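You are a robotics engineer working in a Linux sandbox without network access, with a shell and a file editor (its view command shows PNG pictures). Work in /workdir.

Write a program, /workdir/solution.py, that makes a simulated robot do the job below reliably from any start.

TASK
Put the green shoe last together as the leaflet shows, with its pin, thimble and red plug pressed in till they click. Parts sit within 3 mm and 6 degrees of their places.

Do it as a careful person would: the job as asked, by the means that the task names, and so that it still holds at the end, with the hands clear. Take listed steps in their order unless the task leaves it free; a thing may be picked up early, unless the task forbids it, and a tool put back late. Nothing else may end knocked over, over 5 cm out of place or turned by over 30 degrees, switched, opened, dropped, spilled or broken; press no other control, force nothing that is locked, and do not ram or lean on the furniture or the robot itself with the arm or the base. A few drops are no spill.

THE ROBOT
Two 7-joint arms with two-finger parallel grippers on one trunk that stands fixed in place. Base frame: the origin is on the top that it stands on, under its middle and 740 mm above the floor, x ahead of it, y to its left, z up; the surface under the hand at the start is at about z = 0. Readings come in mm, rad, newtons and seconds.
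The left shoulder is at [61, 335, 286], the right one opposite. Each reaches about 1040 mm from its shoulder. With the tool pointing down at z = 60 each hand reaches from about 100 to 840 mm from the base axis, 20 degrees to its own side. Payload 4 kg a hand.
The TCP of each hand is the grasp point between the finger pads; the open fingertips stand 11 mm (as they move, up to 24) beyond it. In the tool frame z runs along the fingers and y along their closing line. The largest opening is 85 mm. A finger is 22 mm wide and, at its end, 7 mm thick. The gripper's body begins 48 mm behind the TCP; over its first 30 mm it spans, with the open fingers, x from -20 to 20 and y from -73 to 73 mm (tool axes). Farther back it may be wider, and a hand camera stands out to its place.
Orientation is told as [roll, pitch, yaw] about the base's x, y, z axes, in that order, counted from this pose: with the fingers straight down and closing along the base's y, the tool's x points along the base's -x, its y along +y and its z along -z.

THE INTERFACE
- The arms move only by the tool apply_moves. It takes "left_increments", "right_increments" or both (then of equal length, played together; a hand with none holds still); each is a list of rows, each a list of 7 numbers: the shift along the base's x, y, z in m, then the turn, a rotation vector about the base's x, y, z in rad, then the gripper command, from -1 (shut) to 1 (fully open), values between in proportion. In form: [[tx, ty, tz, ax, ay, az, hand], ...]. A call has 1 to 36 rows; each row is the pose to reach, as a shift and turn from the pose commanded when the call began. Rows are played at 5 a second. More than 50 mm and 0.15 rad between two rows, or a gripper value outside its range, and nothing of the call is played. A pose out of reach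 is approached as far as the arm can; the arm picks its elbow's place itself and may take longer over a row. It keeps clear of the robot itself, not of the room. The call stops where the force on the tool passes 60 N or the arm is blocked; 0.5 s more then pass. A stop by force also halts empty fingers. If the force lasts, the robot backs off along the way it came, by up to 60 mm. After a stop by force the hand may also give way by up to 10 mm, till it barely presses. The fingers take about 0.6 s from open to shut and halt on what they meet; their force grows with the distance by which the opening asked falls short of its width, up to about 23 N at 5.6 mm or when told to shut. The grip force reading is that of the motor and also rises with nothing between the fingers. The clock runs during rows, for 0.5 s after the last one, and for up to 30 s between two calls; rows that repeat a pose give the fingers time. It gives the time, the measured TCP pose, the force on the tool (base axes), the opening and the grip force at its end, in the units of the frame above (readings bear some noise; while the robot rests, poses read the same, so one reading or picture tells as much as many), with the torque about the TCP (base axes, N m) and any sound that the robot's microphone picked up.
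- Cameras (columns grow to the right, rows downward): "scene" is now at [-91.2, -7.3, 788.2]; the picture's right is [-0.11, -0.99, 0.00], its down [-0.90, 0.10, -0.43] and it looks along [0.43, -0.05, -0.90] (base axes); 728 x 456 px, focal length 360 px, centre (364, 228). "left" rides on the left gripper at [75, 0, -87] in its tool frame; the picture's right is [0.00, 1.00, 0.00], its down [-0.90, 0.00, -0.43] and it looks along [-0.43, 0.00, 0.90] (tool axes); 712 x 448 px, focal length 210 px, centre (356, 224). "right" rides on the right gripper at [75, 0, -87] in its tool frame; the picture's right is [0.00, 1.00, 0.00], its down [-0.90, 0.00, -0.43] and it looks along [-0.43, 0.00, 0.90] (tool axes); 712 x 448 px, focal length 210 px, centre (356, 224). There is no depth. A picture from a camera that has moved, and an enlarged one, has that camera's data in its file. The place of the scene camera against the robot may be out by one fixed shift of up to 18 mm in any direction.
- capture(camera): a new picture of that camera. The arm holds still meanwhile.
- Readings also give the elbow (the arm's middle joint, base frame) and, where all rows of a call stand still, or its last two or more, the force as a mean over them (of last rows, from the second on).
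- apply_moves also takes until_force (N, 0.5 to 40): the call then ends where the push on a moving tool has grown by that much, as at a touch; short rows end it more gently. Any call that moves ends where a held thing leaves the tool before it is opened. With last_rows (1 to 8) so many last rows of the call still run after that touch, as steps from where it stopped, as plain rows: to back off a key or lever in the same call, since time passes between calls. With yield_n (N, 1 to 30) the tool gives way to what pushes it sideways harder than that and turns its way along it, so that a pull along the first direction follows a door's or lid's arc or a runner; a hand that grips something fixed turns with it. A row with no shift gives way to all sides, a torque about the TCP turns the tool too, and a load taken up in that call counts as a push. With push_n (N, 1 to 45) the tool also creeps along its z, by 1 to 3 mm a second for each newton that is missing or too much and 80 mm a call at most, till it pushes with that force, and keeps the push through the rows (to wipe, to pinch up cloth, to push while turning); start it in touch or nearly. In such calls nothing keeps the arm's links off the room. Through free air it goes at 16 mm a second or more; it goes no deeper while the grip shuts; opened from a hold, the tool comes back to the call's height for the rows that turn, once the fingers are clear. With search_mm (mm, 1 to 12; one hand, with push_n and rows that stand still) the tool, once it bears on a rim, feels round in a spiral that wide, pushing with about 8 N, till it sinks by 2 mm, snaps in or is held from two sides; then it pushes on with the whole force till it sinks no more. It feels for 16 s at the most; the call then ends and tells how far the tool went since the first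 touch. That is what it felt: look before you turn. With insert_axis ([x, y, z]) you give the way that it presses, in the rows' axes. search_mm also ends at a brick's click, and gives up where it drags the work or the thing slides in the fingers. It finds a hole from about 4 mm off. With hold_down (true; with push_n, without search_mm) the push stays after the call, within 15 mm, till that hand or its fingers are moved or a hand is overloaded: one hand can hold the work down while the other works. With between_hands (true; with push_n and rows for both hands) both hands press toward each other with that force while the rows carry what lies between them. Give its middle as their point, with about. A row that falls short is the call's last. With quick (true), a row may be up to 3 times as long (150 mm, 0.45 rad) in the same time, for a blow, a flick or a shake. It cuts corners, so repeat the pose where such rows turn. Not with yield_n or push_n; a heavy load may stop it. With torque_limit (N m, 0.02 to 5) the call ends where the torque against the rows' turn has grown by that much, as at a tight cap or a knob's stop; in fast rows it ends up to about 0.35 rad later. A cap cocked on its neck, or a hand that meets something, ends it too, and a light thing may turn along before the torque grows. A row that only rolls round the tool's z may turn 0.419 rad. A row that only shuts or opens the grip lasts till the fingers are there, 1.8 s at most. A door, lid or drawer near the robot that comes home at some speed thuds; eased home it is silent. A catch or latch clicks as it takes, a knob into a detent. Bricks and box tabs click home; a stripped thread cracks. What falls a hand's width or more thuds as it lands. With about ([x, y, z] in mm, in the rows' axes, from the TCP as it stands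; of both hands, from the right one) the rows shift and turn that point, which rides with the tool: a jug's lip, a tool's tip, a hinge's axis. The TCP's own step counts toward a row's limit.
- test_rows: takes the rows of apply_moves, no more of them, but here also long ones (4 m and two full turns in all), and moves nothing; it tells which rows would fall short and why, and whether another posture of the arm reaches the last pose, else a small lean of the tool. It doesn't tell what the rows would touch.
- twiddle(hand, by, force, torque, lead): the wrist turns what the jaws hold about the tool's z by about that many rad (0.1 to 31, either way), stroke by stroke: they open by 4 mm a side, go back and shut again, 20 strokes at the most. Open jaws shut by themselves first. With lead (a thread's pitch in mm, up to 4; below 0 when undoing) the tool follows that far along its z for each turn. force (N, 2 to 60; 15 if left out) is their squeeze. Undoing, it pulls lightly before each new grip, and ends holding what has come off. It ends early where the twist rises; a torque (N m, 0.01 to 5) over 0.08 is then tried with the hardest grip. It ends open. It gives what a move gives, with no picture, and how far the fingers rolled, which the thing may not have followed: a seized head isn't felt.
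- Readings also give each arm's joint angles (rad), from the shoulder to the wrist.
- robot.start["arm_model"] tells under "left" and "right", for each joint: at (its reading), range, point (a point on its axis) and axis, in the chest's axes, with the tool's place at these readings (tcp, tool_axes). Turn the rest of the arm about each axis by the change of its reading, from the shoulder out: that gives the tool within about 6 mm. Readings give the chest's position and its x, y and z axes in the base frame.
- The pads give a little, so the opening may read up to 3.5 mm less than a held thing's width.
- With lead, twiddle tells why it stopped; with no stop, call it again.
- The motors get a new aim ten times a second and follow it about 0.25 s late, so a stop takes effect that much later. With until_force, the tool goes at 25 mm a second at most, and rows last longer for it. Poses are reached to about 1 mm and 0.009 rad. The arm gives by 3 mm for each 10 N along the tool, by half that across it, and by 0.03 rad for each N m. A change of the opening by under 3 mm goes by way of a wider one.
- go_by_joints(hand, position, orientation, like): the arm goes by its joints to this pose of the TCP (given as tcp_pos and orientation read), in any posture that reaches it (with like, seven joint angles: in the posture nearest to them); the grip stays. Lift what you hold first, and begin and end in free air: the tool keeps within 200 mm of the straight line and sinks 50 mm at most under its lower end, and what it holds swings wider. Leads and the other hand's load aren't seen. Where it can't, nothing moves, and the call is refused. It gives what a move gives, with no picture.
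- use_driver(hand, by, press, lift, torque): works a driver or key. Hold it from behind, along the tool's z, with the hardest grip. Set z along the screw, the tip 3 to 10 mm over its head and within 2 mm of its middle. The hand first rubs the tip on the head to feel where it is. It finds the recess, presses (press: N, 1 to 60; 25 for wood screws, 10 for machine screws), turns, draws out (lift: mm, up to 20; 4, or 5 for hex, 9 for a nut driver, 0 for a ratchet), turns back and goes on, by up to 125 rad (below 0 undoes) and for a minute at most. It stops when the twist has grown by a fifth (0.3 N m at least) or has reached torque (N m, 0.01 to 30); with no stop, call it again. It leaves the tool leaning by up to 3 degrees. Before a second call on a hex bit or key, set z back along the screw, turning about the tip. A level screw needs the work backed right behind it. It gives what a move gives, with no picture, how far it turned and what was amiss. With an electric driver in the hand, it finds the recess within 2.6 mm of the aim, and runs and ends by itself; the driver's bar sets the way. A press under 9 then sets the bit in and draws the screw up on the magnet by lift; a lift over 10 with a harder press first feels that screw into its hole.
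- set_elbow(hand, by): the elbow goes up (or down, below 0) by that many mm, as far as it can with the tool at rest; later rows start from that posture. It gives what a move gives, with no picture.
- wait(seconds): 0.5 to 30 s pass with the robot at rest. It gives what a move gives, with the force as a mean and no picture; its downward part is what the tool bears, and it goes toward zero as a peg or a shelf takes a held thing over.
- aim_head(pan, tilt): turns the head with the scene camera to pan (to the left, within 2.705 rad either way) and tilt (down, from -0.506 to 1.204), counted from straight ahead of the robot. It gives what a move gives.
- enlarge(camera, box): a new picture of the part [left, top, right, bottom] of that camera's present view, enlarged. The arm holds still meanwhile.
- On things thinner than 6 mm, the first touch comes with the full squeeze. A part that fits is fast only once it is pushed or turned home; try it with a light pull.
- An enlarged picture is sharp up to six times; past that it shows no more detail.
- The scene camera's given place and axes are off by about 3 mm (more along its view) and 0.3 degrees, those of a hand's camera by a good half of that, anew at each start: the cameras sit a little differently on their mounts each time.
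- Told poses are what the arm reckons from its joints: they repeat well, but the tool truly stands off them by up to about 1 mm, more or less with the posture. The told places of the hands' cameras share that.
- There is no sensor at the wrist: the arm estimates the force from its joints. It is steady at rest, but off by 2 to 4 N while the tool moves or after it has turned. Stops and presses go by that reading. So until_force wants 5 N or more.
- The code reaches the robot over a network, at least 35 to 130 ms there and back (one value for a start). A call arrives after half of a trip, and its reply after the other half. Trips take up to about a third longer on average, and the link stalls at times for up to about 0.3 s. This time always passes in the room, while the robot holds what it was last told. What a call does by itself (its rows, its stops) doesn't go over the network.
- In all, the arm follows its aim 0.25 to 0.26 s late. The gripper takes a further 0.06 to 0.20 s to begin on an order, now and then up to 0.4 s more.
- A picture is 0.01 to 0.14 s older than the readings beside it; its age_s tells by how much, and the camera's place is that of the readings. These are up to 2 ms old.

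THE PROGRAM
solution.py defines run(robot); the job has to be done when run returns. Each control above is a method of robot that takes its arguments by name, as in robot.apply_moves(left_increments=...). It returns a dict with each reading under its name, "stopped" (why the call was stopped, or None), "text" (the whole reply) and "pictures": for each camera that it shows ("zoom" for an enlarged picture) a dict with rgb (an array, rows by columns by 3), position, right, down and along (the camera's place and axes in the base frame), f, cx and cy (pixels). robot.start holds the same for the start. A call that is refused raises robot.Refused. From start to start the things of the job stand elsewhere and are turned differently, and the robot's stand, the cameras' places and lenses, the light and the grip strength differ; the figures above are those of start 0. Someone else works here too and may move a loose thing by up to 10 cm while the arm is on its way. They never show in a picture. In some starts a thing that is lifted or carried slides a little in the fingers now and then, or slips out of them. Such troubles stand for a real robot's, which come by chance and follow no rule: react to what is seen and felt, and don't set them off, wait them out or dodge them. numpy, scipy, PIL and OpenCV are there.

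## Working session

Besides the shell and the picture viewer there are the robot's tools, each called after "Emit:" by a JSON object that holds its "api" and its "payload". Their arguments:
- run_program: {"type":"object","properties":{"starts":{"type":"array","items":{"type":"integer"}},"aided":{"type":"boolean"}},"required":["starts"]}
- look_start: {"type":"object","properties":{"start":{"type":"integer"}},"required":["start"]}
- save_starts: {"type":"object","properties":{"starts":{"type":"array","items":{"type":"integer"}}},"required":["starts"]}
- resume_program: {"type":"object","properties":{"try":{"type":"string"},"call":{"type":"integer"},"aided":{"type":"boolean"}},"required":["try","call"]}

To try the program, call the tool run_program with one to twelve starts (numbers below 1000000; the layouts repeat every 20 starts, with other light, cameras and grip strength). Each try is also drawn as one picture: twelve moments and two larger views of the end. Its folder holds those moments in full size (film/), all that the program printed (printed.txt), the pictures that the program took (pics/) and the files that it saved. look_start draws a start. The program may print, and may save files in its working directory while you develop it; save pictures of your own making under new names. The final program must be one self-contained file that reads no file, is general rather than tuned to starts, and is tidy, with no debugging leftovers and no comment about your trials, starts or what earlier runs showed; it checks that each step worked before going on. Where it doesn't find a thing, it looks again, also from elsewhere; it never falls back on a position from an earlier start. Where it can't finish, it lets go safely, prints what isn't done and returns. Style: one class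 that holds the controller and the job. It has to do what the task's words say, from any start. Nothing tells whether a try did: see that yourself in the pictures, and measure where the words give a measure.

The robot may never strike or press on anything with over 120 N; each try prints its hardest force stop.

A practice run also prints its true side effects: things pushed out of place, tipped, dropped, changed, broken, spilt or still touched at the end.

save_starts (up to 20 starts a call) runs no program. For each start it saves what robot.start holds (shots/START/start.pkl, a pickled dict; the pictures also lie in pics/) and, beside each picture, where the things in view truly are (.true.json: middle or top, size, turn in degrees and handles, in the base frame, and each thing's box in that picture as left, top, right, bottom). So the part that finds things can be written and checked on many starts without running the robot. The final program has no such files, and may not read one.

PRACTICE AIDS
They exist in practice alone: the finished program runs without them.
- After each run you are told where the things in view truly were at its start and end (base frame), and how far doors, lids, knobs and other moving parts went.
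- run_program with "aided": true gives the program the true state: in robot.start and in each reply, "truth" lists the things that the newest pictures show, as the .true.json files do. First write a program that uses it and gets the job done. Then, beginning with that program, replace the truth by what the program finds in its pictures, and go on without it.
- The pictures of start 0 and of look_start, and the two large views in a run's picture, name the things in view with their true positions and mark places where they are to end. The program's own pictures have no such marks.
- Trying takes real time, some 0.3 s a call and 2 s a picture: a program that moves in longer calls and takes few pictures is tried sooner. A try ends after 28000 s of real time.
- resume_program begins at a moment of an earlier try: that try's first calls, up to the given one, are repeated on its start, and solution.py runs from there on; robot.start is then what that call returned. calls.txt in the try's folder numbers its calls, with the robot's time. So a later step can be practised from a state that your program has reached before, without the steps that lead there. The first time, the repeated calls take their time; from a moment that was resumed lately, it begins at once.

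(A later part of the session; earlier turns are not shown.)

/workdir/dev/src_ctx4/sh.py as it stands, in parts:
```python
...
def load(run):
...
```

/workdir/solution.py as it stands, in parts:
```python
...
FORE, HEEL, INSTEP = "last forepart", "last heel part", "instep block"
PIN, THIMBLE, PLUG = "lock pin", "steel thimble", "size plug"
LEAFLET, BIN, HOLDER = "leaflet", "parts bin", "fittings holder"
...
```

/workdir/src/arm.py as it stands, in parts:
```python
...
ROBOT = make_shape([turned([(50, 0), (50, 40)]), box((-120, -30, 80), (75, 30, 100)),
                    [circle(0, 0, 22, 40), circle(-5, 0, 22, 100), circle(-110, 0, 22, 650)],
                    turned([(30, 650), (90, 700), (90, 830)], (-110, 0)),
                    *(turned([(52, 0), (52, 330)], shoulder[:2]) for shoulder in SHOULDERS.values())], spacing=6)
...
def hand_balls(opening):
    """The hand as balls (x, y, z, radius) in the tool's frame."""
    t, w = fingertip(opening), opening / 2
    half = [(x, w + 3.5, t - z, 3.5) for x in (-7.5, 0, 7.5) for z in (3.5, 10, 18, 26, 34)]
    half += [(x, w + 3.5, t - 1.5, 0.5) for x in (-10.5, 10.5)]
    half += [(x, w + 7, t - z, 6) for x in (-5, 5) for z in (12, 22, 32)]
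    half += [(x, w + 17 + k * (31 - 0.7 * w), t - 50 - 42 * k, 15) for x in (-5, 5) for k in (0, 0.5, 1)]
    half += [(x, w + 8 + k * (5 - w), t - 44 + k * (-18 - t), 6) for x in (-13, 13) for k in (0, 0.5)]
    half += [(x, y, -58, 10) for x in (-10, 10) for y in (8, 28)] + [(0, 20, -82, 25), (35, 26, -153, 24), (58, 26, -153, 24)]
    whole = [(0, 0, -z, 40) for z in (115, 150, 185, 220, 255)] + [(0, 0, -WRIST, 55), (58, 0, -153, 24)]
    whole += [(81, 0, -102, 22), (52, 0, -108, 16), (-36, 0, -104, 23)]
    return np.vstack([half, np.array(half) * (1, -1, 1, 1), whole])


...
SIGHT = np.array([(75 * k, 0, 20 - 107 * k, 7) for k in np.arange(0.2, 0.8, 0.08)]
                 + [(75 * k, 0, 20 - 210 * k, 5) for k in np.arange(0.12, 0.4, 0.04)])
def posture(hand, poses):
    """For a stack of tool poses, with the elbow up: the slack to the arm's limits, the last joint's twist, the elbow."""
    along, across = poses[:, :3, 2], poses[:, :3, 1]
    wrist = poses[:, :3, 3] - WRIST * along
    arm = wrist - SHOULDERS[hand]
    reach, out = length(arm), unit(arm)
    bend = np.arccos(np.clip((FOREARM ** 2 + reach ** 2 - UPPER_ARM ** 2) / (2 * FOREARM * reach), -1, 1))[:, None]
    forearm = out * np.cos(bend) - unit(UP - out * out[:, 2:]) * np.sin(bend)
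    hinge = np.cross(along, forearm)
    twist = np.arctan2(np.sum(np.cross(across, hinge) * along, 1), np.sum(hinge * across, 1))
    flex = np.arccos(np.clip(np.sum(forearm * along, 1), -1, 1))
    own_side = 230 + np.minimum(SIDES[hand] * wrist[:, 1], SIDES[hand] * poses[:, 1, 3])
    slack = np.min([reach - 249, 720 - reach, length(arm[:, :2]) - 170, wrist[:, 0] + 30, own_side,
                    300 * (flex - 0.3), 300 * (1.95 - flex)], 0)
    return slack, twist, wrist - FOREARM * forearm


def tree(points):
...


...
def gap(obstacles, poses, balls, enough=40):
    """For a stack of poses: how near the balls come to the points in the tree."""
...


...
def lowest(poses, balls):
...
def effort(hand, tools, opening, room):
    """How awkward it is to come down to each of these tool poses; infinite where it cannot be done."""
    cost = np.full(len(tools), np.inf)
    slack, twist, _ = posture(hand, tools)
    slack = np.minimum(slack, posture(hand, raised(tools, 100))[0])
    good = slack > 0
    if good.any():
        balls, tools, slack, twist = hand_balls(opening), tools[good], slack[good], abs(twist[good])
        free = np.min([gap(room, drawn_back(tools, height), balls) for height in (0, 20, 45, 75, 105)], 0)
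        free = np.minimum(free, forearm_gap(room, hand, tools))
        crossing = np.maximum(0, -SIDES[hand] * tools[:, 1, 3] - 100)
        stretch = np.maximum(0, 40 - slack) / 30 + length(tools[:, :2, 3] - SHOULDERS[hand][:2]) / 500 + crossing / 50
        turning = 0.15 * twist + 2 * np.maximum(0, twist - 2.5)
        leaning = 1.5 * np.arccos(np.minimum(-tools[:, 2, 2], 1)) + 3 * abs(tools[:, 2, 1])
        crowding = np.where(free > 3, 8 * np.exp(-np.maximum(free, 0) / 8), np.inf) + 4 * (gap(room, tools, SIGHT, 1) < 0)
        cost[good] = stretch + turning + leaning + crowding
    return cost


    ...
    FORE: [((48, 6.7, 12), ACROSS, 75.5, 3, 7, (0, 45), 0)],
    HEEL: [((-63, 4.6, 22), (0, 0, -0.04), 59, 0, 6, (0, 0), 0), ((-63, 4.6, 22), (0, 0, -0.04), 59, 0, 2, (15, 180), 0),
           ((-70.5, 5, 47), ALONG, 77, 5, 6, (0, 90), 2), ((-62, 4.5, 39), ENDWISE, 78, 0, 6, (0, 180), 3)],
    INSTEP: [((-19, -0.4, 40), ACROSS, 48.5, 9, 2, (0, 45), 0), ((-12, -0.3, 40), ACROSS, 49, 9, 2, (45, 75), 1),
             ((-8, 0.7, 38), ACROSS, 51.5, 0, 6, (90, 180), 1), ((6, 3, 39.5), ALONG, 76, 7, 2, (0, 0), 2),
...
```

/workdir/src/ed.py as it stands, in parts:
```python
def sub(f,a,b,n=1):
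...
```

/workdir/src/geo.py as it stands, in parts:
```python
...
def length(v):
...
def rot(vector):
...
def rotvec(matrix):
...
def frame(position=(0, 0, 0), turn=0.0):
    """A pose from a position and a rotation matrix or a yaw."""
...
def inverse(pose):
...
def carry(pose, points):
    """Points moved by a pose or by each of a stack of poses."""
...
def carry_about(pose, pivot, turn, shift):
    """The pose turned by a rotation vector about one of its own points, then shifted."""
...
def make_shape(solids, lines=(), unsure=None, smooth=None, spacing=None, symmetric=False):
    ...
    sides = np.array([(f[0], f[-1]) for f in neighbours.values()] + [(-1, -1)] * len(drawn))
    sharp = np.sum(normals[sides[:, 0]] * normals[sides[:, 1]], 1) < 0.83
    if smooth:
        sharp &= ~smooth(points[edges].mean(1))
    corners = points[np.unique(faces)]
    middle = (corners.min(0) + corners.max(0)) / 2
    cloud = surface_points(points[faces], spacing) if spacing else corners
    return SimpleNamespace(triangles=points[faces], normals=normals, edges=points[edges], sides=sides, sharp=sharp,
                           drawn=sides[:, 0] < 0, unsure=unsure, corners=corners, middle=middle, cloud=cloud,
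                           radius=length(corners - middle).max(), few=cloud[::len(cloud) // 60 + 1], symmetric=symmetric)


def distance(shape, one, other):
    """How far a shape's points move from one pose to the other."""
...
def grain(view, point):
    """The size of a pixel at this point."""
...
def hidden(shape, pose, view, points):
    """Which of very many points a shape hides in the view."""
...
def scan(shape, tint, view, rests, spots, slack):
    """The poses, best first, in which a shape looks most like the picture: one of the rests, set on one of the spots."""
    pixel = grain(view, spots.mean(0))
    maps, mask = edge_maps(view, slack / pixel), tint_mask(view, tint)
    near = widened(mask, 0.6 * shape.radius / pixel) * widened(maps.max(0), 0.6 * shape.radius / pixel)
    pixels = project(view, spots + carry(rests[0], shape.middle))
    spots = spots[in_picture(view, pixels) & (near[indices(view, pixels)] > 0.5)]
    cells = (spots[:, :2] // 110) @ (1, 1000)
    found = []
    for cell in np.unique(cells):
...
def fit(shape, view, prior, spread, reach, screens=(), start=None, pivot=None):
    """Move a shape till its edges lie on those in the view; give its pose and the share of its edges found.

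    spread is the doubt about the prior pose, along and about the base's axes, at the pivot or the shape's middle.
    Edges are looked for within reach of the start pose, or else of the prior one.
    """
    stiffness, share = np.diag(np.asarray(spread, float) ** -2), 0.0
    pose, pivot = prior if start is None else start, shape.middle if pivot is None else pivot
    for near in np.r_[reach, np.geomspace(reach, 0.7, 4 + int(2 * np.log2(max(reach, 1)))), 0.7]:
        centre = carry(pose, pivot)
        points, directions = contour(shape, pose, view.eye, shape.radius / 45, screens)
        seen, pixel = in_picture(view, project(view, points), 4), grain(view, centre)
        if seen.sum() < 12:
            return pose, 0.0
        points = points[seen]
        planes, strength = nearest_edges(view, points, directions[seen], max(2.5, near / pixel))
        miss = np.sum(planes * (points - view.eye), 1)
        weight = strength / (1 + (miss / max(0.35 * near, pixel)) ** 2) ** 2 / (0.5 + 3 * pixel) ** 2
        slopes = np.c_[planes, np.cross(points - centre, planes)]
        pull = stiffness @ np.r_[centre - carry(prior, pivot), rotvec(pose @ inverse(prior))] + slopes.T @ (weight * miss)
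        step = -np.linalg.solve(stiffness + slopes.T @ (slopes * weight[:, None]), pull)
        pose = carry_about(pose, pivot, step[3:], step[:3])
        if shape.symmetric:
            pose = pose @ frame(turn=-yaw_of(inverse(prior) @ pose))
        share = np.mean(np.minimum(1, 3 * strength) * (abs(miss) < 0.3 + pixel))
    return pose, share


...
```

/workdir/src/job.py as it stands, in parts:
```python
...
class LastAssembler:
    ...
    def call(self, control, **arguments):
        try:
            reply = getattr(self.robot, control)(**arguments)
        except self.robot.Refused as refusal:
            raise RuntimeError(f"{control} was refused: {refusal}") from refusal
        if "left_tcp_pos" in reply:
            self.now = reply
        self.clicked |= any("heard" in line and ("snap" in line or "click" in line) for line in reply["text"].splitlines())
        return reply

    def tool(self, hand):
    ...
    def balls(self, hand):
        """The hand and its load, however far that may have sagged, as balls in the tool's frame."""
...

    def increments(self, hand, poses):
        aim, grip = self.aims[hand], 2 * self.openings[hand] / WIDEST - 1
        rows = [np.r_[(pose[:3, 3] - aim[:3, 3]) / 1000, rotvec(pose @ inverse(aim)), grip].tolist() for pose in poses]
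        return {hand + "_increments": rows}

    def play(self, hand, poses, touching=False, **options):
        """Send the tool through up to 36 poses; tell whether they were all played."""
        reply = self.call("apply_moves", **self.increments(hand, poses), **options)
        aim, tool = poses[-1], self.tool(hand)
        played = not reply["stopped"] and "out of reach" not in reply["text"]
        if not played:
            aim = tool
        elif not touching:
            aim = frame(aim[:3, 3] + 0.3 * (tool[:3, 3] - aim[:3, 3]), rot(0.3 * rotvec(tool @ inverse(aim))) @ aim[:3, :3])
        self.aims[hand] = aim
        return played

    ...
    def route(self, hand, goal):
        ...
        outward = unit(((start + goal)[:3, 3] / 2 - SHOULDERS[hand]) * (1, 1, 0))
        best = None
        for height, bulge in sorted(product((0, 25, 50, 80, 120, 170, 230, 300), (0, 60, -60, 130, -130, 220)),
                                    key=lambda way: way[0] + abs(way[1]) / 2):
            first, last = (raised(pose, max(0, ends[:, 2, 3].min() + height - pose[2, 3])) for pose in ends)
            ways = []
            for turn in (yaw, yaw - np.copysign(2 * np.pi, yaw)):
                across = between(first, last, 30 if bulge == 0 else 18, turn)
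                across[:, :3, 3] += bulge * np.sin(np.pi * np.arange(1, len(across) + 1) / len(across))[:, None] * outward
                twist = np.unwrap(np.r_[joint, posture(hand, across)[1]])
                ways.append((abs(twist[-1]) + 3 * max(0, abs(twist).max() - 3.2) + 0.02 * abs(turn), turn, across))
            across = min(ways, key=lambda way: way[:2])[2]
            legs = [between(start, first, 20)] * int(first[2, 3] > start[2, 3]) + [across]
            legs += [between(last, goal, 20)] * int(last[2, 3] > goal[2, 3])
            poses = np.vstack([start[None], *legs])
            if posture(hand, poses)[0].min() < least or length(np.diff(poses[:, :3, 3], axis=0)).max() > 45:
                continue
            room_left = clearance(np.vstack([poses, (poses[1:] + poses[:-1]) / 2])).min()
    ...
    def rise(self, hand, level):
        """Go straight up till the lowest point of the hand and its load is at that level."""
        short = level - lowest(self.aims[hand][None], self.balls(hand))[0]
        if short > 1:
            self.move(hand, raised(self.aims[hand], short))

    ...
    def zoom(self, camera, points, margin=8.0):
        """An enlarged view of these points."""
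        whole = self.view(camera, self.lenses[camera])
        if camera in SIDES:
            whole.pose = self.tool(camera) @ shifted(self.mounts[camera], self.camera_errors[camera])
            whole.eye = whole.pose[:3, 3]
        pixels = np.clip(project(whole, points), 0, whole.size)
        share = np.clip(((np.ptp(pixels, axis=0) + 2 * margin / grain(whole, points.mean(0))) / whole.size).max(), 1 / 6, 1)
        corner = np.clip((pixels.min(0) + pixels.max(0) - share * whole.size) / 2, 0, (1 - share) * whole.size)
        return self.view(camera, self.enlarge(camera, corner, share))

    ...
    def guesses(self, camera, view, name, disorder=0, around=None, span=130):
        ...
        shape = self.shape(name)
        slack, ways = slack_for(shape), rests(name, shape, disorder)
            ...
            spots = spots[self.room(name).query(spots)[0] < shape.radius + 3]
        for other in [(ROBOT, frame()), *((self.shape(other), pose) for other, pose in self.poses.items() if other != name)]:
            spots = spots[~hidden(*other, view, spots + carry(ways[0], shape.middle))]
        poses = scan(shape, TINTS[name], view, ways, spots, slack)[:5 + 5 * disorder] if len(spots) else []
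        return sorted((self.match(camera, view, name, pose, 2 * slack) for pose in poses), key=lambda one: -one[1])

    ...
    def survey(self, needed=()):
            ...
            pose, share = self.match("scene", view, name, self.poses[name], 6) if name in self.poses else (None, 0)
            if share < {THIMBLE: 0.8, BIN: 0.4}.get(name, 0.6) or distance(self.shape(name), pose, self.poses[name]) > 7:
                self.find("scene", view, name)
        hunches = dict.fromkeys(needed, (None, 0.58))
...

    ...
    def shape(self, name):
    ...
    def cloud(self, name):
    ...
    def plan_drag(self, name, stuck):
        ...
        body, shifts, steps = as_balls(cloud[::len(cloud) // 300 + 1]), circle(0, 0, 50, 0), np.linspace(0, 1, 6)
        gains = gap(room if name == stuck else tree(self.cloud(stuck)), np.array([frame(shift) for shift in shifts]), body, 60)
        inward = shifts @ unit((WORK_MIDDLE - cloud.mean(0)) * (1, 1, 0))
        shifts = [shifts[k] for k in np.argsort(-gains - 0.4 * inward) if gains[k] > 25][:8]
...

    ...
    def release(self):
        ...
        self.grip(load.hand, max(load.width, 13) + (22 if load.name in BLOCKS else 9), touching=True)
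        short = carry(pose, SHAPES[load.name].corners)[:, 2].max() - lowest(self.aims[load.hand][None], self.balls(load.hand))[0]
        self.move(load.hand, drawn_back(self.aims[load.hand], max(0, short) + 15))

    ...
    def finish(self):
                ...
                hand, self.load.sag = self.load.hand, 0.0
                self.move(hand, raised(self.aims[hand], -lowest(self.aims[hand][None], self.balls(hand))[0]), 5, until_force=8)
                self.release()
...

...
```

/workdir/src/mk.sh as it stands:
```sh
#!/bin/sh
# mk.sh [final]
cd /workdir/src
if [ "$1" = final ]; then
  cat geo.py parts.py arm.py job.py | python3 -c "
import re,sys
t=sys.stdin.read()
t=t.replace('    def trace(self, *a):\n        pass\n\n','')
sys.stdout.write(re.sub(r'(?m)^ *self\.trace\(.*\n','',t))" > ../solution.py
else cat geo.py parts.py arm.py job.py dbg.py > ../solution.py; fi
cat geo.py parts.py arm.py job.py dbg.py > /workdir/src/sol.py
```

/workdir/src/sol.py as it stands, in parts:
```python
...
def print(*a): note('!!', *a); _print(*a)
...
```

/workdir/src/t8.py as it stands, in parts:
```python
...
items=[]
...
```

```bash
cd /workdir/src; python3 - <<'E'
from ed import *
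sub('job.py','''        self.clicked |= any("heard" in line and ("snap" in line or "click" in line) for line in reply["text"].splitlines())
''','''        sounds = " ".join(line for line in reply["text"].splitlines() if "heard" in line)
        self.clicked |= "snap" in sounds or "click" in sounds
''')
sub('job.py','''        """Send the tool through up to 36 poses; tell whether they were all played."""''','''        """Send the tool through up to 36 poses; tell whether they were all played.

        The commanded pose is not told, so its estimate is drawn toward the measured one while nothing is touched.
        """''')
sub('job.py','''            aim = frame(aim[:3, 3] + 0.3 * (tool[:3, 3] - aim[:3, 3]), rot(0.3 * rotvec(tool @ inverse(aim))) @ aim[:3, :3])
''','''            aim = carry_about(aim, np.zeros(3), 0.3 * rotvec(tool @ inverse(aim)), 0.3 * (tool - aim)[:3, 3])
''')
sub('job.py','''                across[:, :3, 3] += bulge * np.sin(np.pi * np.arange(1, len(across) + 1) / len(across))[:, None] * outward
''','''                across[:, :3, 3] += bulge * np.sin(np.linspace(0, np.pi, len(across) + 1)[1:, None]) * outward
''')
sub('job.py','''        share = np.clip(((np.ptp(pixels, axis=0) + 2 * margin / grain(whole, points.mean(0))) / whole.size).max(), 1 / 6, 1)
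''','''        extent = np.ptp(pixels, axis=0) + 2 * margin / grain(whole, points.mean(0))
        share = np.clip((extent / whole.size).max(), 1 / 6, 1)
''')
sub('job.py','''        for other in [(ROBOT, frame()), *((self.shape(other), pose) for other, pose in self.poses.items() if other != name)]:
            spots = spots[~hidden(*other, view, spots + carry(ways[0], shape.middle))]
''','''        others = [(self.shape(other), pose) for other, pose in self.poses.items() if other != name]
        for screen in [(ROBOT, frame()), *others]:
            spots = spots[~hidden(*screen, view, spots + carry(ways[0], shape.middle))]
''')
sub('job.py','''            if share < {THIMBLE: 0.8, BIN: 0.4}.get(name, 0.6) or distance(self.shape(name), pose, self.poses[name]) > 7:
''','''            least = {THIMBLE: 0.8, BIN: 0.4}.get(name, 0.6)
            if share < least or distance(self.shape(name), pose, self.poses[name]) > 7:
''')
sub('job.py','''        gains = gap(room if name == stuck else tree(self.cloud(stuck)), np.array([frame(shift) for shift in shifts]), body, 60)
''','''        hindrance = room if name == stuck else tree(self.cloud(stuck))
        gains = gap(hindrance, np.array([frame(shift) for shift in shifts]), body, 60)
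''')
sub('job.py','''    def increments(self''','''    def bottom(self, hand):
        """The height of the lowest point of the hand and its load."""
        return lowest(self.aims[hand][None], self.balls(hand))[0]

    def increments(self''')
sub('job.py','short = level - lowest(self.aims[hand][None], self.balls(hand))[0]','short = level - self.bottom(hand)')
sub('job.py','.max() - lowest(self.aims[load.hand][None], self.balls(load.hand))[0]','.max() - self.bottom(load.hand)')
sub('job.py','-lowest(self.aims[hand][None], self.balls(hand))[0]), 5, until_force=8)','-self.bottom(hand)), 5, until_force=8)')
sub('arm.py','''    half += [(x, y, -58, 10) for x in (-10, 10) for y in (8, 28)] + [(0, 20, -82, 25), (35, 26, -153, 24), (58, 26, -153, 24)]
''','''    half += [(x, y, -58, 10) for x in (-10, 10) for y in (8, 28)]
    half += [(0, 20, -82, 25), (35, 26, -153, 24), (58, 26, -153, 24)]
''')
sub('arm.py',"For a stack of tool poses, with the elbow up: the slack to the arm's limits, the last joint's twist, the elbow.","For a stack of tool poses, with the elbow up: the slack to the arm's limits, the wrist's twist, the elbow.")
sub('arm.py','''        crowding = np.where(free > 3, 8 * np.exp(-np.maximum(free, 0) / 8), np.inf) + 4 * (gap(room, tools, SIGHT, 1) < 0)
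        cost[good] = stretch + turning + leaning + crowding
''','''        crowding = np.where(free > 3, 8 * np.exp(-np.maximum(free, 0) / 8), np.inf)
        blindness = 4 * (gap(room, tools, SIGHT, 1) < 0)
        cost[good] = stretch + turning + leaning + crowding + blindness
''')
sub('arm.py','''    HEEL: [((-63, 4.6, 22), (0, 0, -0.04), 59, 0, 6, (0, 0), 0), ((-63, 4.6, 22), (0, 0, -0.04), 59, 0, 2, (15, 180), 0),
''','''    HEEL: [((-63, 4.6, 22), (0, 0, -0.04), 59, 0, 6, (0, 0), 0),
           ((-63, 4.6, 22), (0, 0, -0.04), 59, 0, 2, (15, 180), 0),
''')
sub('geo.py','''                           drawn=sides[:, 0] < 0, unsure=unsure, corners=corners, middle=middle, cloud=cloud,
                           radius=length(corners - middle).max(), few=cloud[::len(cloud) // 60 + 1], symmetric=symmetric)
''','''                           drawn=sides[:, 0] < 0, unsure=unsure, symmetric=symmetric, corners=corners, middle=middle,
                           radius=length(corners - middle).max(), cloud=cloud, few=cloud[::len(cloud) // 60 + 1])
''')
sub('geo.py',"The poses, best first, in which a shape looks most like the picture: one of the rests, set on one of the spots.","The poses, best first, in which a shape looks most like the picture: each one of the rests on a spot.")
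sub('geo.py','''        pull = stiffness @ np.r_[centre - carry(prior, pivot), rotvec(pose @ inverse(prior))] + slopes.T @ (weight * miss)
''','''        stray = np.r_[centre - carry(prior, pivot), rotvec(pose @ inverse(prior))]
        pull = stiffness @ stray + slopes.T @ (weight * miss)
''')
E
./mk.sh final; cd ..; awk 'length>120{print FNR": "length}' solution.py; python3 -c "import solution"; rm -rf __pycache__; cd src; python3 plan1.py "[1,4]" | cut -c1-200; python3 t9.py | tail -3; grep -n "^ *#" ../solution.py | cut -c1-150; sed -n '/def prepare/,$p' ../solution.py
```

```text
1 OK heel l w59 t0 IN | bloc l w48 t-15 IN | pin r w13 t0 IN | thim r w18 t-15 IN | plug r w14 t0 IN (2s 30t)
4 OK fore l w76 t0 down[231. -70.] | heel r w59 t0 IN | bloc l w48 t-15 IN | pin r w13 t-15 IN | thim l w18 t-15 IN | plug l w14 t0 IN (7s 33t)
62 134 (245, 3, 82) | examine [239.3   2.2  89.4] axis [-0.52 -0.33  0.79] 0.83  2.5s
60 112 (387, 11, 7) | examine [386.5  12.2   7. ] axis [-0.68  0.74 -0.  ] 0.92  1.6s
60 113 (387, 11, 7) | examine [386.5  12.2   7. ] axis [-0.67  0.74 -0.  ] 0.97  1.7s
18:# ---------------------------------------------------------------- geometry
77:# ---------------------------------------------------------------- shapes
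196:# ---------------------------------------------------------------- pictures
356:# ---------------------------------------------------------------- the things of the job
358:# The three green parts share one frame: x from the joint toward the toe, y from the dovetail's middle, z from the sole.
359:# Each row is a cross-section of the whole last: x, middle y, height and eight half-widths from the sole up.
447:# The last as it looks with one, two and all three of its blocks in place.
454:# A seated instep block lies flush with the last: only its hole is sure to show.
456:# Each part's place in the last's frame, and how far above that it begins to enter.
463:# What points down, in a part's own frame, when it has fallen over.
467:# How far a block may lean, to the side and lengthwise, and still settle on its sole.
469:# Red and blue against green, as logarithms counted from the table's, and how far from that a pixel may be.
472:# The leaflet's stand, and the walls of the corner in which the bin stands.
525:# ---------------------------------------------------------------- the robot
542:# The usual joint angles of a parked arm, and poses in line with the forearm, in which a wrist can be turned over.
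584:# The lines, as balls in the tool's frame, along which the hand's camera looks at a part as it comes down to it.
685:# Where a part can be pinched without being squeezed out. Each row: the point between the pads; the turn that brings the
686:# closing line there from the part's y; the width; how far that point lies from a leaning pad's middle line, and behind
687:# the fingertips; the range of leans in degrees; the price.
740:# ---------------------------------------------------------------- the job
742:# The shifts, along and across the line of sight, with which a part is offered to its place one after the other.
745:# The shifts from which a fit is tried anew when a small part's edges are not all found.
776:    # ------------------------------------------------------------ moving
943:    # ------------------------------------------------------------ looking
1182:    # ------------------------------------------------------------ planning
1349:    # ------------------------------------------------------------ handling the parts
    def prepare(self):
        """Clear the view, get to know the cameras and find everything."""
        self.call("aim_head", pan=0.0, tilt=1.12)
        for hand in 3 * list(SIDES):
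            with suppress(RuntimeError):
                self.park(hand)
        table = np.array(list(product(range(60, 300, 10), range(-250, 250, 10), [0])))
        for camera in self.lenses:
            self.lenses[camera] = self.call("capture", camera=camera)["pictures"][camera]
            view = make_view(self.lenses[camera])
            self.greys[camera] = np.median(view.tints[indices(view, project(view, table))], 0)
        for hand in SIDES:
            self.calibrate_hand_camera(hand)
        self.survey()
        self.calibrate_scene_camera()
        if len(self.poses) < len(self.loose_things()):
            self.survey(self.loose_things())

    def finish(self):
        """Leave nothing in the hands, and the hands clear of the work."""
        try:
            self.clear_hands()
        except RuntimeError:
            if self.load:
                hand, self.load.sag = self.load.hand, 0.0
                self.move(hand, raised(self.aims[hand], -self.bottom(hand)), 5, until_force=8)
                self.release()
        self.park(*SIDES)

    def run(self):
        for stage in (self.prepare, self.assemble, self.finish):
            try:
                stage()
            except RuntimeError as trouble:
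                print(f"Broken off: {trouble}.")
        left = STEPS[len(self.done):]
        print("Not in place: " + ", ".join(left) + "." if left else "The shoe last is put together.")


def run(robot):
    LastAssembler(robot).run()
```

```bash
cd /workdir && wc -l solution.py && grep -n "open(\|pickle\|imwrite\|dbg\|trace\|truth" solution.py | head; python -c "import solution; print('ok')"; ls src; cat src/chk.py
```

```text
1627 solution.py
ok
arm.py
chk.py
dbg.py
ed.py
fk.py
geo.py
job.py
job_017.py.bak
job_021.py.bak
jt.py
jt2.py
mc.py
mc2.py
mk.sh
mkx.sh
off.py
padfit.py
parts.py
plan0.py
plan1.py
prof.py
sh.py
sol.py
t10.py
t11.py
t12.py
t13.py
t14.py
t15.py
t2.py
t3.py
t4.py
t5.py
t6.py
t7.py
t8.py
t9.py
t_scan.py
tr.sh
x1.py
x2.py
x3.py
x4.py
x5.py
# chk.py: reads the "truly, at the end" lines from stdin and measures each part against its place
import re,sys,numpy as np
from sol import *
from builtins import print
for line in sys.stdin:
    if 'at the end' not in line: continue
    d={m[0].strip():(np.array(eval(m[1])),float(m[2])) for m in re.findall(r'(?:: |; )([a-z ]+) middle (\[[^\]]*\]), turned (-?[0-9.]+)',line)}
    P={n:frame([*d[n][0][:2],d[n][0][2]-SHAPES[n].middle[2]+(36 if n==INSTEP else 0)],np.radians(d[n][1]))@frame(OFF.get(n,(0,0,0))) for n in (FORE,*STEPS)}
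    print(' '.join(f"{n.split()[-1] if n!=HEEL else 'heel'} {length(carry(P[FORE],PLACES[n][0])-P[n][:3,3]):.1f}" + (f"/{np.degrees(wrap(yaw_of(P[n])-yaw_of(P[FORE]))):.0f}deg" if n in BLOCKS else '') for n in STEPS))
```

```bash
cd /workdir && sed -n 1,420p solution.py
```

```text
"""Puts the green shoe last together: heel part, instep block, pin, thimble and plug, in the leaflet's order.

Things are found by matching models of them to the edges in the pictures. Lengths are in mm, poses are 4 x 4 matrices.
"""
from contextlib import suppress
from functools import cache
from itertools import product
from types import SimpleNamespace

import cv2
import numpy as np
from scipy.spatial import cKDTree
from scipy.spatial.transform import Rotation

UP = np.array([0.0, 0.0, 1.0])


# ---------------------------------------------------------------- geometry

def length(v):
    return np.linalg.norm(v, axis=-1)


def unit(v):
    return np.asarray(v, float) / np.maximum(length(v), 1e-12)[..., None]


def rot(vector):
    return Rotation.from_rotvec(np.array(vector, float)).as_matrix()


def rotvec(matrix):
    return Rotation.from_matrix(matrix[:3, :3]).as_rotvec()


def frame(position=(0, 0, 0), turn=0.0):
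    """A pose from a position and a rotation matrix or a yaw."""
    out = np.eye(4)
    out[:3, :3] = turn if np.ndim(turn) else rot([0, 0, turn])
    out[:3, 3] = position
    return out


def inverse(pose):
    return frame(-pose[:3, :3].T @ pose[:3, 3], pose[:3, :3].T)


def carry(pose, points):
    """Points moved by a pose or by each of a stack of poses."""
    if pose.ndim == 2:
        return np.asarray(points, float) @ pose[:3, :3].T + pose[:3, 3]
    return np.asarray(points, float) @ pose[:, :3, :3].transpose(0, 2, 1) + pose[:, None, :3, 3]


def shifted(pose, shift):
    return frame(pose[:3, 3] + shift, pose[:3, :3])


def carry_about(pose, pivot, turn, shift):
    """The pose turned by a rotation vector about one of its own points, then shifted."""
    centre = carry(pose, pivot)
    return frame(centre + shift - rot(turn) @ centre, rot(turn)) @ pose


def yaw_of(matrix):
    return np.arctan2(matrix[1, 0] - matrix[0, 1], matrix[0, 0] + matrix[1, 1])


def wrap(angle):
    return (angle + np.pi) % (2 * np.pi) - np.pi


def turns(count):
    return np.arange(count) * 2 * np.pi / count


# ---------------------------------------------------------------- shapes

def circle(x, y, radius, z, count=24):
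    return np.c_[x + radius * np.cos(turns(count)), y + radius * np.sin(turns(count)), np.full(count, float(z))]


def box(low, high):
    (a, b, c), (d, e, f) = low, high
    return [[(a, b, z), (d, b, z), (d, e, z), (a, e, z)] for z in (c, f)]


def turned(profile, centre=(0, 0), count=32):
    return [circle(*centre, radius, z, count) for radius, z in profile]


def surface_points(triangles, spacing):
    """Points spread evenly over the triangles."""
    points = []
    for a, b, c in triangles:
        n, m = (int(max(length(u), length(v)) / spacing * 1.5) + 2 for u, v in ((b - a, c - a), (c - b, c - b)))
        s, t = np.linspace(0, 1, n)[:, None, None], np.linspace(0, 1, m)[None, :, None]
        points.append((a + s * (b - a + t * (c - b))).reshape(-1, 3))
    points = np.vstack(points)
    return points[np.unique((points / spacing).round(), axis=0, return_index=True)[1]]


def make_shape(solids, lines=(), unsure=None, smooth=None, spacing=None, symmetric=False):
    """A mesh from stacks of rings, with lines drawn on it.

    unsure picks the edge points that do not show, smooth the creases that are really rounded.
    A symmetric shape looks the same however it is spun about its z.
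    """
    points, faces, drawn = [], [], []
    for rings in solids:
        count, size = np.shape(rings)[:2]
        index = len(points) + np.arange(count * size).reshape(count, size)
        points.extend(np.reshape(rings, (-1, 3)))
        after = np.roll(index, -1, 1)
        mesh = [np.stack([index[:-1], after[:-1], after[1:]], -1), np.stack([index[:-1], after[1:], index[1:]], -1)]
        for end in (index[0][::-1], index[-1]):
            a, b = end[:size // 2], end[::-1][:size // 2]
            mesh += [np.stack([a[:-1], a[1:], b[1:]], -1), np.stack([a[:-1], b[1:], b[:-1]], -1)]
        mesh = np.vstack([m.reshape(-1, 3) for m in mesh])
        faces.append(mesh if np.linalg.det(np.array(points)[mesh]).sum() > 0 else mesh[:, ::-1])
    for line in lines:
        index = len(points) + np.arange(len(line))
        points.extend(line)
        drawn.extend(zip(index[:-1], index[1:]))
    points = np.array(points, float)
    _, first, same = np.unique(points.round(5), axis=0, return_index=True, return_inverse=True)
    faces = first[same.ravel()][np.vstack(faces)]
    a, b, c = points[faces].transpose(1, 0, 2)
    normals = np.cross(b - a, c - a)
    faces, normals = faces[length(normals) > 1e-6], unit(normals[length(normals) > 1e-6])
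    neighbours = {}
    for number, face in enumerate(faces):
        for k in range(3):
            neighbours.setdefault(tuple(sorted((face[k], face[k - 1]))), []).append(number)
    edges = np.array(list(neighbours) + drawn)
    sides = np.array([(f[0], f[-1]) for f in neighbours.values()] + [(-1, -1)] * len(drawn))
    sharp = np.sum(normals[sides[:, 0]] * normals[sides[:, 1]], 1) < 0.83
    if smooth:
        sharp &= ~smooth(points[edges].mean(1))
    corners = points[np.unique(faces)]
    middle = (corners.min(0) + corners.max(0)) / 2
    cloud = surface_points(points[faces], spacing) if spacing else corners
    return SimpleNamespace(triangles=points[faces], normals=normals, edges=points[edges], sides=sides, sharp=sharp,
                           drawn=sides[:, 0] < 0, unsure=unsure, symmetric=symmetric, corners=corners, middle=middle,
                           radius=length(corners - middle).max(), cloud=cloud, few=cloud[::len(cloud) // 60 + 1])


def distance(shape, one, other):
    """How far a shape's points move from one pose to the other."""
    return length(carry(one, shape.few) - carry(other, shape.few)).max()


def top_over(cloud, points):
    """The height of a cloud's top over each of the points; zero beside it."""
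    nearest = cKDTree(cloud[:, :2]).query(points[..., :2], k=12, distance_upper_bound=2.3)[1]
    return np.append(cloud[:, 2], 0)[nearest].max(-1)


def facing(shape, eye):
    return np.sum((eye - shape.triangles[:, 0]) * shape.normals, 1) > 0


def covered(shape, eye, points):
    """Which of the points the shape hides from the eye."""
    front = facing(shape, eye)
    a, b, c = (shape.triangles[front] - eye).transpose(1, 0, 2)
    sight = points - eye
    inside = (sight @ np.cross(a, b).T < 0) & (sight @ np.cross(b, c).T < 0) & (sight @ np.cross(c, a).T < 0)
    ray, face = np.nonzero(inside)
    normals = shape.normals[front][face]
    share = np.sum(a[face] * normals, 1) / np.minimum(np.sum(sight[ray] * normals, 1), -1e-9)
    out = np.zeros(len(points), bool)
    out[ray[(1 - share) * length(sight[ray]) > 1.2]] = True
    return out


def contour(shape, pose, eye, spacing, screens=()):
    """Points along the edges seen from the eye, and their directions. screens are (shape, pose) pairs in the way."""
    own_eye = carry(inverse(pose), eye)
    one, two = facing(shape, own_eye)[shape.sides.T]
    chosen = np.nonzero(shape.drawn | (one != two) | (one & two & shape.sharp))[0]
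    a, b = shape.edges[chosen].transpose(1, 0, 2)
    ends = np.cumsum(length(b - a) * np.where(shape.drawn[chosen], 2.0, 1.0))
    marks = np.arange(spacing / 2, ends[-1], spacing)
    which, starts = np.searchsorted(ends, marks), np.r_[0, ends[:-1]]
    points = a[which] + (b - a)[which] * ((marks - starts[which]) / (ends - starts)[which])[:, None]
    seen = ~covered(shape, own_eye, points)
    if shape.unsure:
        seen &= ~shape.unsure(points) | shape.drawn[chosen][which]
    points = carry(pose, points)
    for other, place in screens:
        seen &= ~covered(other, carry(inverse(place), eye), carry(inverse(place), points))
    return points[seen], unit(b - a)[which][seen] @ pose[:3, :3].T


# ---------------------------------------------------------------- pictures

def camera_pose(picture):
    axes = np.array([picture["right"], picture["down"], picture["along"]], float).T
    return frame(picture["position"], Rotation.from_matrix(axes).as_matrix())


def make_view(picture, shift=0.0, grey=0.0):
    """A picture with its pinhole camera, whose told place is corrected by shift; tints count from that of grey."""
    pose = shifted(camera_pose(picture), shift)
    rgb = np.ascontiguousarray(picture["rgb"])
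    r, g, b = cv2.GaussianBlur(rgb.astype(np.float32), (0, 0), 0.9).transpose(2, 0, 1)
    return SimpleNamespace(pose=pose, eye=pose[:3, 3], f=picture["f"], centre=np.array([picture["cx"], picture["cy"]]),
                           size=np.array(rgb.shape[1::-1]), rgb=rgb,
                           tones=np.dstack([(r + g + b) / 3, 2 * (g - b), 1.5 * (r - g)]),
                           tints=np.log(np.dstack([r + 3, b + 3]) / (g[..., None] + 3)) - grey)


def project(view, points):
    p = carry(inverse(view.pose), points)
    return view.centre + view.f * p[..., :2] / np.maximum(p[..., 2:], 1e-3)


def grain(view, point):
    """The size of a pixel at this point."""
    return max((point - view.eye) @ view.pose[:3, 2], 1.0) / view.f


def rays(view, pixels):
    p = (np.asarray(pixels, float) - view.centre) / view.f
    return np.concatenate([p, np.ones_like(p[..., :1])], -1) @ view.pose[:3, :3].T


def in_picture(view, pixels, margin=0):
    return np.all((pixels > margin) & (pixels < view.size - margin), -1)


def sample(image, pixels):
    grid = np.asarray(pixels - 0.5, np.float32)
    return cv2.remap(image, grid[..., 0], grid[..., 1], cv2.INTER_LINEAR, borderMode=cv2.BORDER_REPLICATE)


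def indices(view, pixels):
    """The rows and columns of the pixels, kept inside the picture."""
    return tuple(np.clip(pixels[..., k], 0, view.size[k] - 1).astype(int) for k in (1, 0))


def tint_mask(view, tint):
    return length(view.tints - tint[:2]) < tint[2]


def has_tint(view, shape, pose, tint):
    """Whether enough of a shape shows in this tint."""
    pixels = project(view, carry(pose, shape.few))
    return np.sum(tint_mask(view, tint)[indices(view, pixels)] & in_picture(view, pixels)) > 0.08 * len(pixels)


def hidden(shape, pose, view, points):
    """Which of very many points a shape hides in the view."""
    outline, pixels = project(view, carry(pose, shape.corners)), project(view, points)
    out = np.all((pixels > outline.min(0)) & (pixels < outline.max(0)), 1)
    eye, pieces = carry(inverse(pose), view.eye), np.array_split(points[out], out.sum() // 2000 + 1)
    out[out] = np.concatenate([covered(shape, eye, carry(inverse(pose), piece)) for piece in pieces])
    return out


def widened(image, pixels):
    return cv2.dilate(image.astype(np.float32), np.ones((2 * round(pixels) + 1,) * 2, np.uint8))


def edge_maps(view, slack):
    """For each of eight directions: how clear an edge runs that way within about slack pixels."""
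    x, y = (cv2.Sobel(view.tones, cv2.CV_32F, *order) / (4 * view.tones[..., :1] + 56) for order in ((1, 0), (0, 1)))
    strength = np.clip((np.sqrt(np.sum(x * x + y * y, 2)) - 0.03) / 0.1, 0, 1)
    double = np.arctan2(-2 * np.sum(x * y, 2), np.sum(y * y - x * x, 2))
    maps = [widened(strength * np.maximum(np.cos(double - np.float32(angle)), 0), 0.7 * slack) for angle in turns(8)]
    return np.array([cv2.GaussianBlur(one, (0, 0), 0.5 * slack) for one in maps])


def scan(shape, tint, view, rests, spots, slack):
    """The poses, best first, in which a shape looks most like the picture: each one of the rests on a spot."""
    pixel = grain(view, spots.mean(0))
    maps, mask = edge_maps(view, slack / pixel), tint_mask(view, tint)
    near = widened(mask, 0.6 * shape.radius / pixel) * widened(maps.max(0), 0.6 * shape.radius / pixel)
    pixels = project(view, spots + carry(rests[0], shape.middle))
    spots = spots[in_picture(view, pixels) & (near[indices(view, pixels)] > 0.5)]
    cells = (spots[:, :2] // 110) @ (1, 1000)
    found = []
    for cell in np.unique(cells):
        here = spots[cells == cell]
        centre = here.mean(0)
        for rest in rests:
            points, directions = contour(shape, shifted(rest, centre), view.eye, shape.radius / 9)
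            along = project(view, points + directions) - project(view, points)
            bins = np.round(np.arctan2(along[:, 1], along[:, 0]) * 8 / np.pi).astype(int) % 8
            kept = here
            for step, count in ((5, len(here) // 25 + 8), (1, 8)):
                pixels = project(view, kept[:, None] + points[::step] - centre)
                scores = np.where(in_picture(view, pixels), maps[(bins[::step], *indices(view, pixels))], 0.4).mean(1)
                order = np.argsort(-scores)[:count]
                kept, scores = kept[order], scores[order]
            scores += 0.5 * mask[indices(view, project(view, kept[:, None] + carry(rest, shape.few)))].mean(1)
            found.append((scores.max(), shifted(rest, kept[scores.argmax()])))
    poses = []
    for _, pose in sorted(found, key=lambda one: -one[0])[:200]:
        if all(distance(shape, pose, other) > 0.5 * shape.radius for other in poses):
            poses.append(pose)
    return poses


def nearest_edges(view, points, directions, span):
    """For each edge point: the plane through the eye and a crisp edge within span pixels, and that edge's strength."""
    pixels = project(view, points)
    along = unit(project(view, points + 0.1 * directions) - pixels)
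    across = np.c_[-along[:, 1], along[:, 0]]
    steps = np.arange(-np.ceil(span) - 3, np.ceil(span) + 4)
    line = pixels[:, None] + steps[None, :, None] * across[:, None]
    profile = sum(sample(view.tones, line + k * along[:, None]) for k in (-3, -1.5, 0, 1.5, 3)) / 5
    slope = length(profile[:, 2:] - profile[:, :-2]) / (profile[..., :1].mean(1) + 14)
    steps, before, top, after = steps[3:-3], slope[:, 1:-3], slope[:, 2:-2], slope[:, 3:-1]
    crisp = np.maximum(top - np.minimum(slope[:, :-4], slope[:, 4:]), 0) * (top >= np.maximum(before, after))
    best = np.arange(len(points)), (np.sqrt(crisp) * np.exp(-1.2 * (steps / span) ** 2)).argmax(1)
    shift = steps + np.clip(0.5 * (before - after) / np.minimum(before - 2 * top + after, -1e-6), -1, 1)
    found = pixels + shift[best][:, None] * across
    strength = np.clip((crisp[best] - 0.013) / 0.045, 0, 1) * in_picture(view, found, 3)
    return unit(np.cross(rays(view, found), rays(view, found + along))), strength


def fit(shape, view, prior, spread, reach, screens=(), start=None, pivot=None):
    """Move a shape till its edges lie on those in the view; give its pose and the share of its edges found.

    spread is the doubt about the prior pose, along and about the base's axes, at the pivot or the shape's middle.
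    Edges are looked for within reach of the start pose, or else of the prior one.
    """
    stiffness, share = np.diag(np.asarray(spread, float) ** -2), 0.0
    pose, pivot = prior if start is None else start, shape.middle if pivot is None else pivot
    for near in np.r_[reach, np.geomspace(reach, 0.7, 4 + int(2 * np.log2(max(reach, 1)))), 0.7]:
        centre = carry(pose, pivot)
        points, directions = contour(shape, pose, view.eye, shape.radius / 45, screens)
        seen, pixel = in_picture(view, project(view, points), 4), grain(view, centre)
        if seen.sum() < 12:
            return pose, 0.0
        points = points[seen]
        planes, strength = nearest_edges(view, points, directions[seen], max(2.5, near / pixel))
        miss = np.sum(planes * (points - view.eye), 1)
        weight = strength / (1 + (miss / max(0.35 * near, pixel)) ** 2) ** 2 / (0.5 + 3 * pixel) ** 2
        slopes = np.c_[planes, np.cross(points - centre, planes)]
        stray = np.r_[centre - carry(prior, pivot), rotvec(pose @ inverse(prior))]
        pull = stiffness @ stray + slopes.T @ (weight * miss)
        step = -np.linalg.solve(stiffness + slopes.T @ (slopes * weight[:, None]), pull)
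        pose = carry_about(pose, pivot, step[3:], step[:3])
        if shape.symmetric:
            pose = pose @ frame(turn=-yaw_of(inverse(prior) @ pose))
        share = np.mean(np.minimum(1, 3 * strength) * (abs(miss) < 0.3 + pixel))
    return pose, share


def best_of(fits):
    return max(fits, key=lambda one: one[1])

# ---------------------------------------------------------------- the things of the job

# The three green parts share one frame: x from the joint toward the toe, y from the dovetail's middle, z from the sole.
# Each row is a cross-section of the whole last: x, middle y, height and eight half-widths from the sole up.
SECTIONS = np.array([
    [-109.0, 5.2, 48.0, 3.3, 5.3, 6.6, 6.5, 5.5, 5.0, 4.5, 4.1],
    [-107.5, 5.6, 57.6, 8.3, 10.3, 11.7, 11.4, 10.1, 8.8, 7.1, 6.3],
    [-104.0, 5.6, 67.4, 14.5, 16.1, 17.7, 17.4, 15.9, 13.5, 10.4, 9.5],
    [-98.0, 5.6, 74.5, 20.6, 21.9, 23.6, 23.2, 21.8, 18.4, 13.7, 11.9],
    [-90.0, 5.5, 78.0, 24.6, 26.0, 28.1, 27.5, 26.0, 21.9, 16.4, 13.9],
    [-78.0, 5.5, 78.1, 26.5, 28.2, 30.3, 29.9, 28.2, 23.8, 17.6, 14.7],
    [-64.0, 4.7, 78.0, 26.1, 27.6, 29.8, 29.5, 27.7, 23.4, 17.1, 14.3],
    [-48.0, 2.3, 78.0, 24.5, 25.9, 28.0, 27.6, 26.0, 21.8, 15.7, 13.1],
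    [-32.0, 0.2, 78.0, 23.1, 24.4, 26.4, 26.0, 24.5, 20.4, 14.6, 12.1],
    [-22.0, -0.5, 75.3, 23.0, 24.3, 26.2, 25.9, 24.1, 20.2, 14.5, 14.1],
    [-11.0, -0.3, 70.9, 24.0, 25.4, 27.5, 26.8, 24.6, 20.6, 14.7, 14.0],
    [0.0, 0.5, 65.0, 25.5, 27.4, 29.5, 28.3, 25.4, 20.8, 15.1, 14.0],
    [11.0, 1.6, 58.9, 27.7, 29.9, 31.8, 29.8, 25.5, 20.6, 15.2, 14.2],
    [22.0, 3.0, 52.6, 29.5, 32.0, 33.7, 30.6, 25.0, 20.5, 16.1, 15.0],
    [33.0, 5.0, 46.9, 31.7, 34.6, 36.2, 31.9, 24.5, 20.7, 18.0, 16.4],
    [44.0, 6.6, 42.2, 33.5, 36.5, 37.8, 32.2, 22.9, 20.7, 18.8, 16.2],
    [56.0, 6.9, 39.5, 34.0, 36.7, 37.7, 31.7, 21.2, 19.3, 17.5, 14.3],
    [70.0, 7.8, 34.6, 32.9, 35.5, 35.6, 30.3, 17.1, 14.6, 12.2, 9.0],
    [84.0, 9.1, 30.6, 28.9, 31.4, 31.7, 27.3, 13.7, 10.9, 8.2, 5.2],
    [96.0, 10.3, 29.0, 22.8, 25.4, 26.8, 23.2, 12.7, 10.2, 7.5, 4.6],
    [105.0, 11.4, 27.4, 16.5, 19.3, 21.1, 18.8, 11.7, 9.1, 6.5, 3.7],
    [112.0, 12.2, 24.2, 10.0, 12.2, 14.0, 13.7, 8.5, 7.0, 5.1, 2.8],
    [116.0, 12.7, 20.8, 5.2, 6.8, 8.1, 8.6, 5.7, 4.9, 3.9, 2.3],
    [118.0, 13.1, 18.9, 0.5, 1.6, 2.6, 3.1, 2.5, 2.2, 2.0, 1.4],
])
SEAT, HEEL_WALL, TOE_STEP = 36.0, -32.0, 44.0
PIN_HOLE, THIMBLE_HOLE, PLUG_HOLE = (21.05, 0.0), (-79.8, 5.6), (-50.8, 6.6)
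FORE, HEEL, INSTEP = "last forepart", "last heel part", "instep block"
PIN, THIMBLE, PLUG = "lock pin", "steel thimble", "size plug"
LEAFLET, BIN, HOLDER = "leaflet", "parts bin", "fittings holder"
BLOCKS, FITTINGS, FIXTURES = (FORE, HEEL, INSTEP), (PIN, THIMBLE, PLUG), (LEAFLET, BIN, HOLDER)


def loft(back, front, low=0.0, high=np.inf, ends=(0.0, 0.0)):
    """The rings of the last between two sections and two heights; ends shifts the first and the last ring."""
    rings = []
    for x, y, top, *widths in SECTIONS[(SECTIONS[:, 0] >= back) & (SECTIONS[:, 0] <= front)]:
        k = min(1.0, top / 42)
        levels = np.array([0, 3 * k, 12 * k, 24 * k, SEAT * k, (SEAT * k + top - 2 * k) / 2, top - 2 * k, top])
        z = np.clip(levels, low, high)
        w = np.interp(z, levels, widths)
        x += ends[0] * (x == back) + ends[1] * (x == front)
        rings.append(np.c_[np.full(16, x), np.r_[y - w, y + w[::-1]], np.r_[z, z[::-1]]])
    return rings


def rim(centre, radius, z=None):
    """The closed edge of a round hole; with no height given it lies on the last's top."""
    ring = circle(*centre, radius, z or 0)
    if z is None:
        ring[:, 2] = np.interp(ring[:, 0], SECTIONS[:, 0], SECTIONS[:, 2])
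    return np.vstack([ring, ring[:1]])


def dovetail(z, inset):
    return [(0.5, inset - 7.95, z), (inset - 18, inset - 13, z), (inset - 18, 13 - inset, z), (0.5, 7.95 - inset, z)]


def rounded(points):
    return (points[:, 0] > 46) | (points[:, 0] < -90)
```

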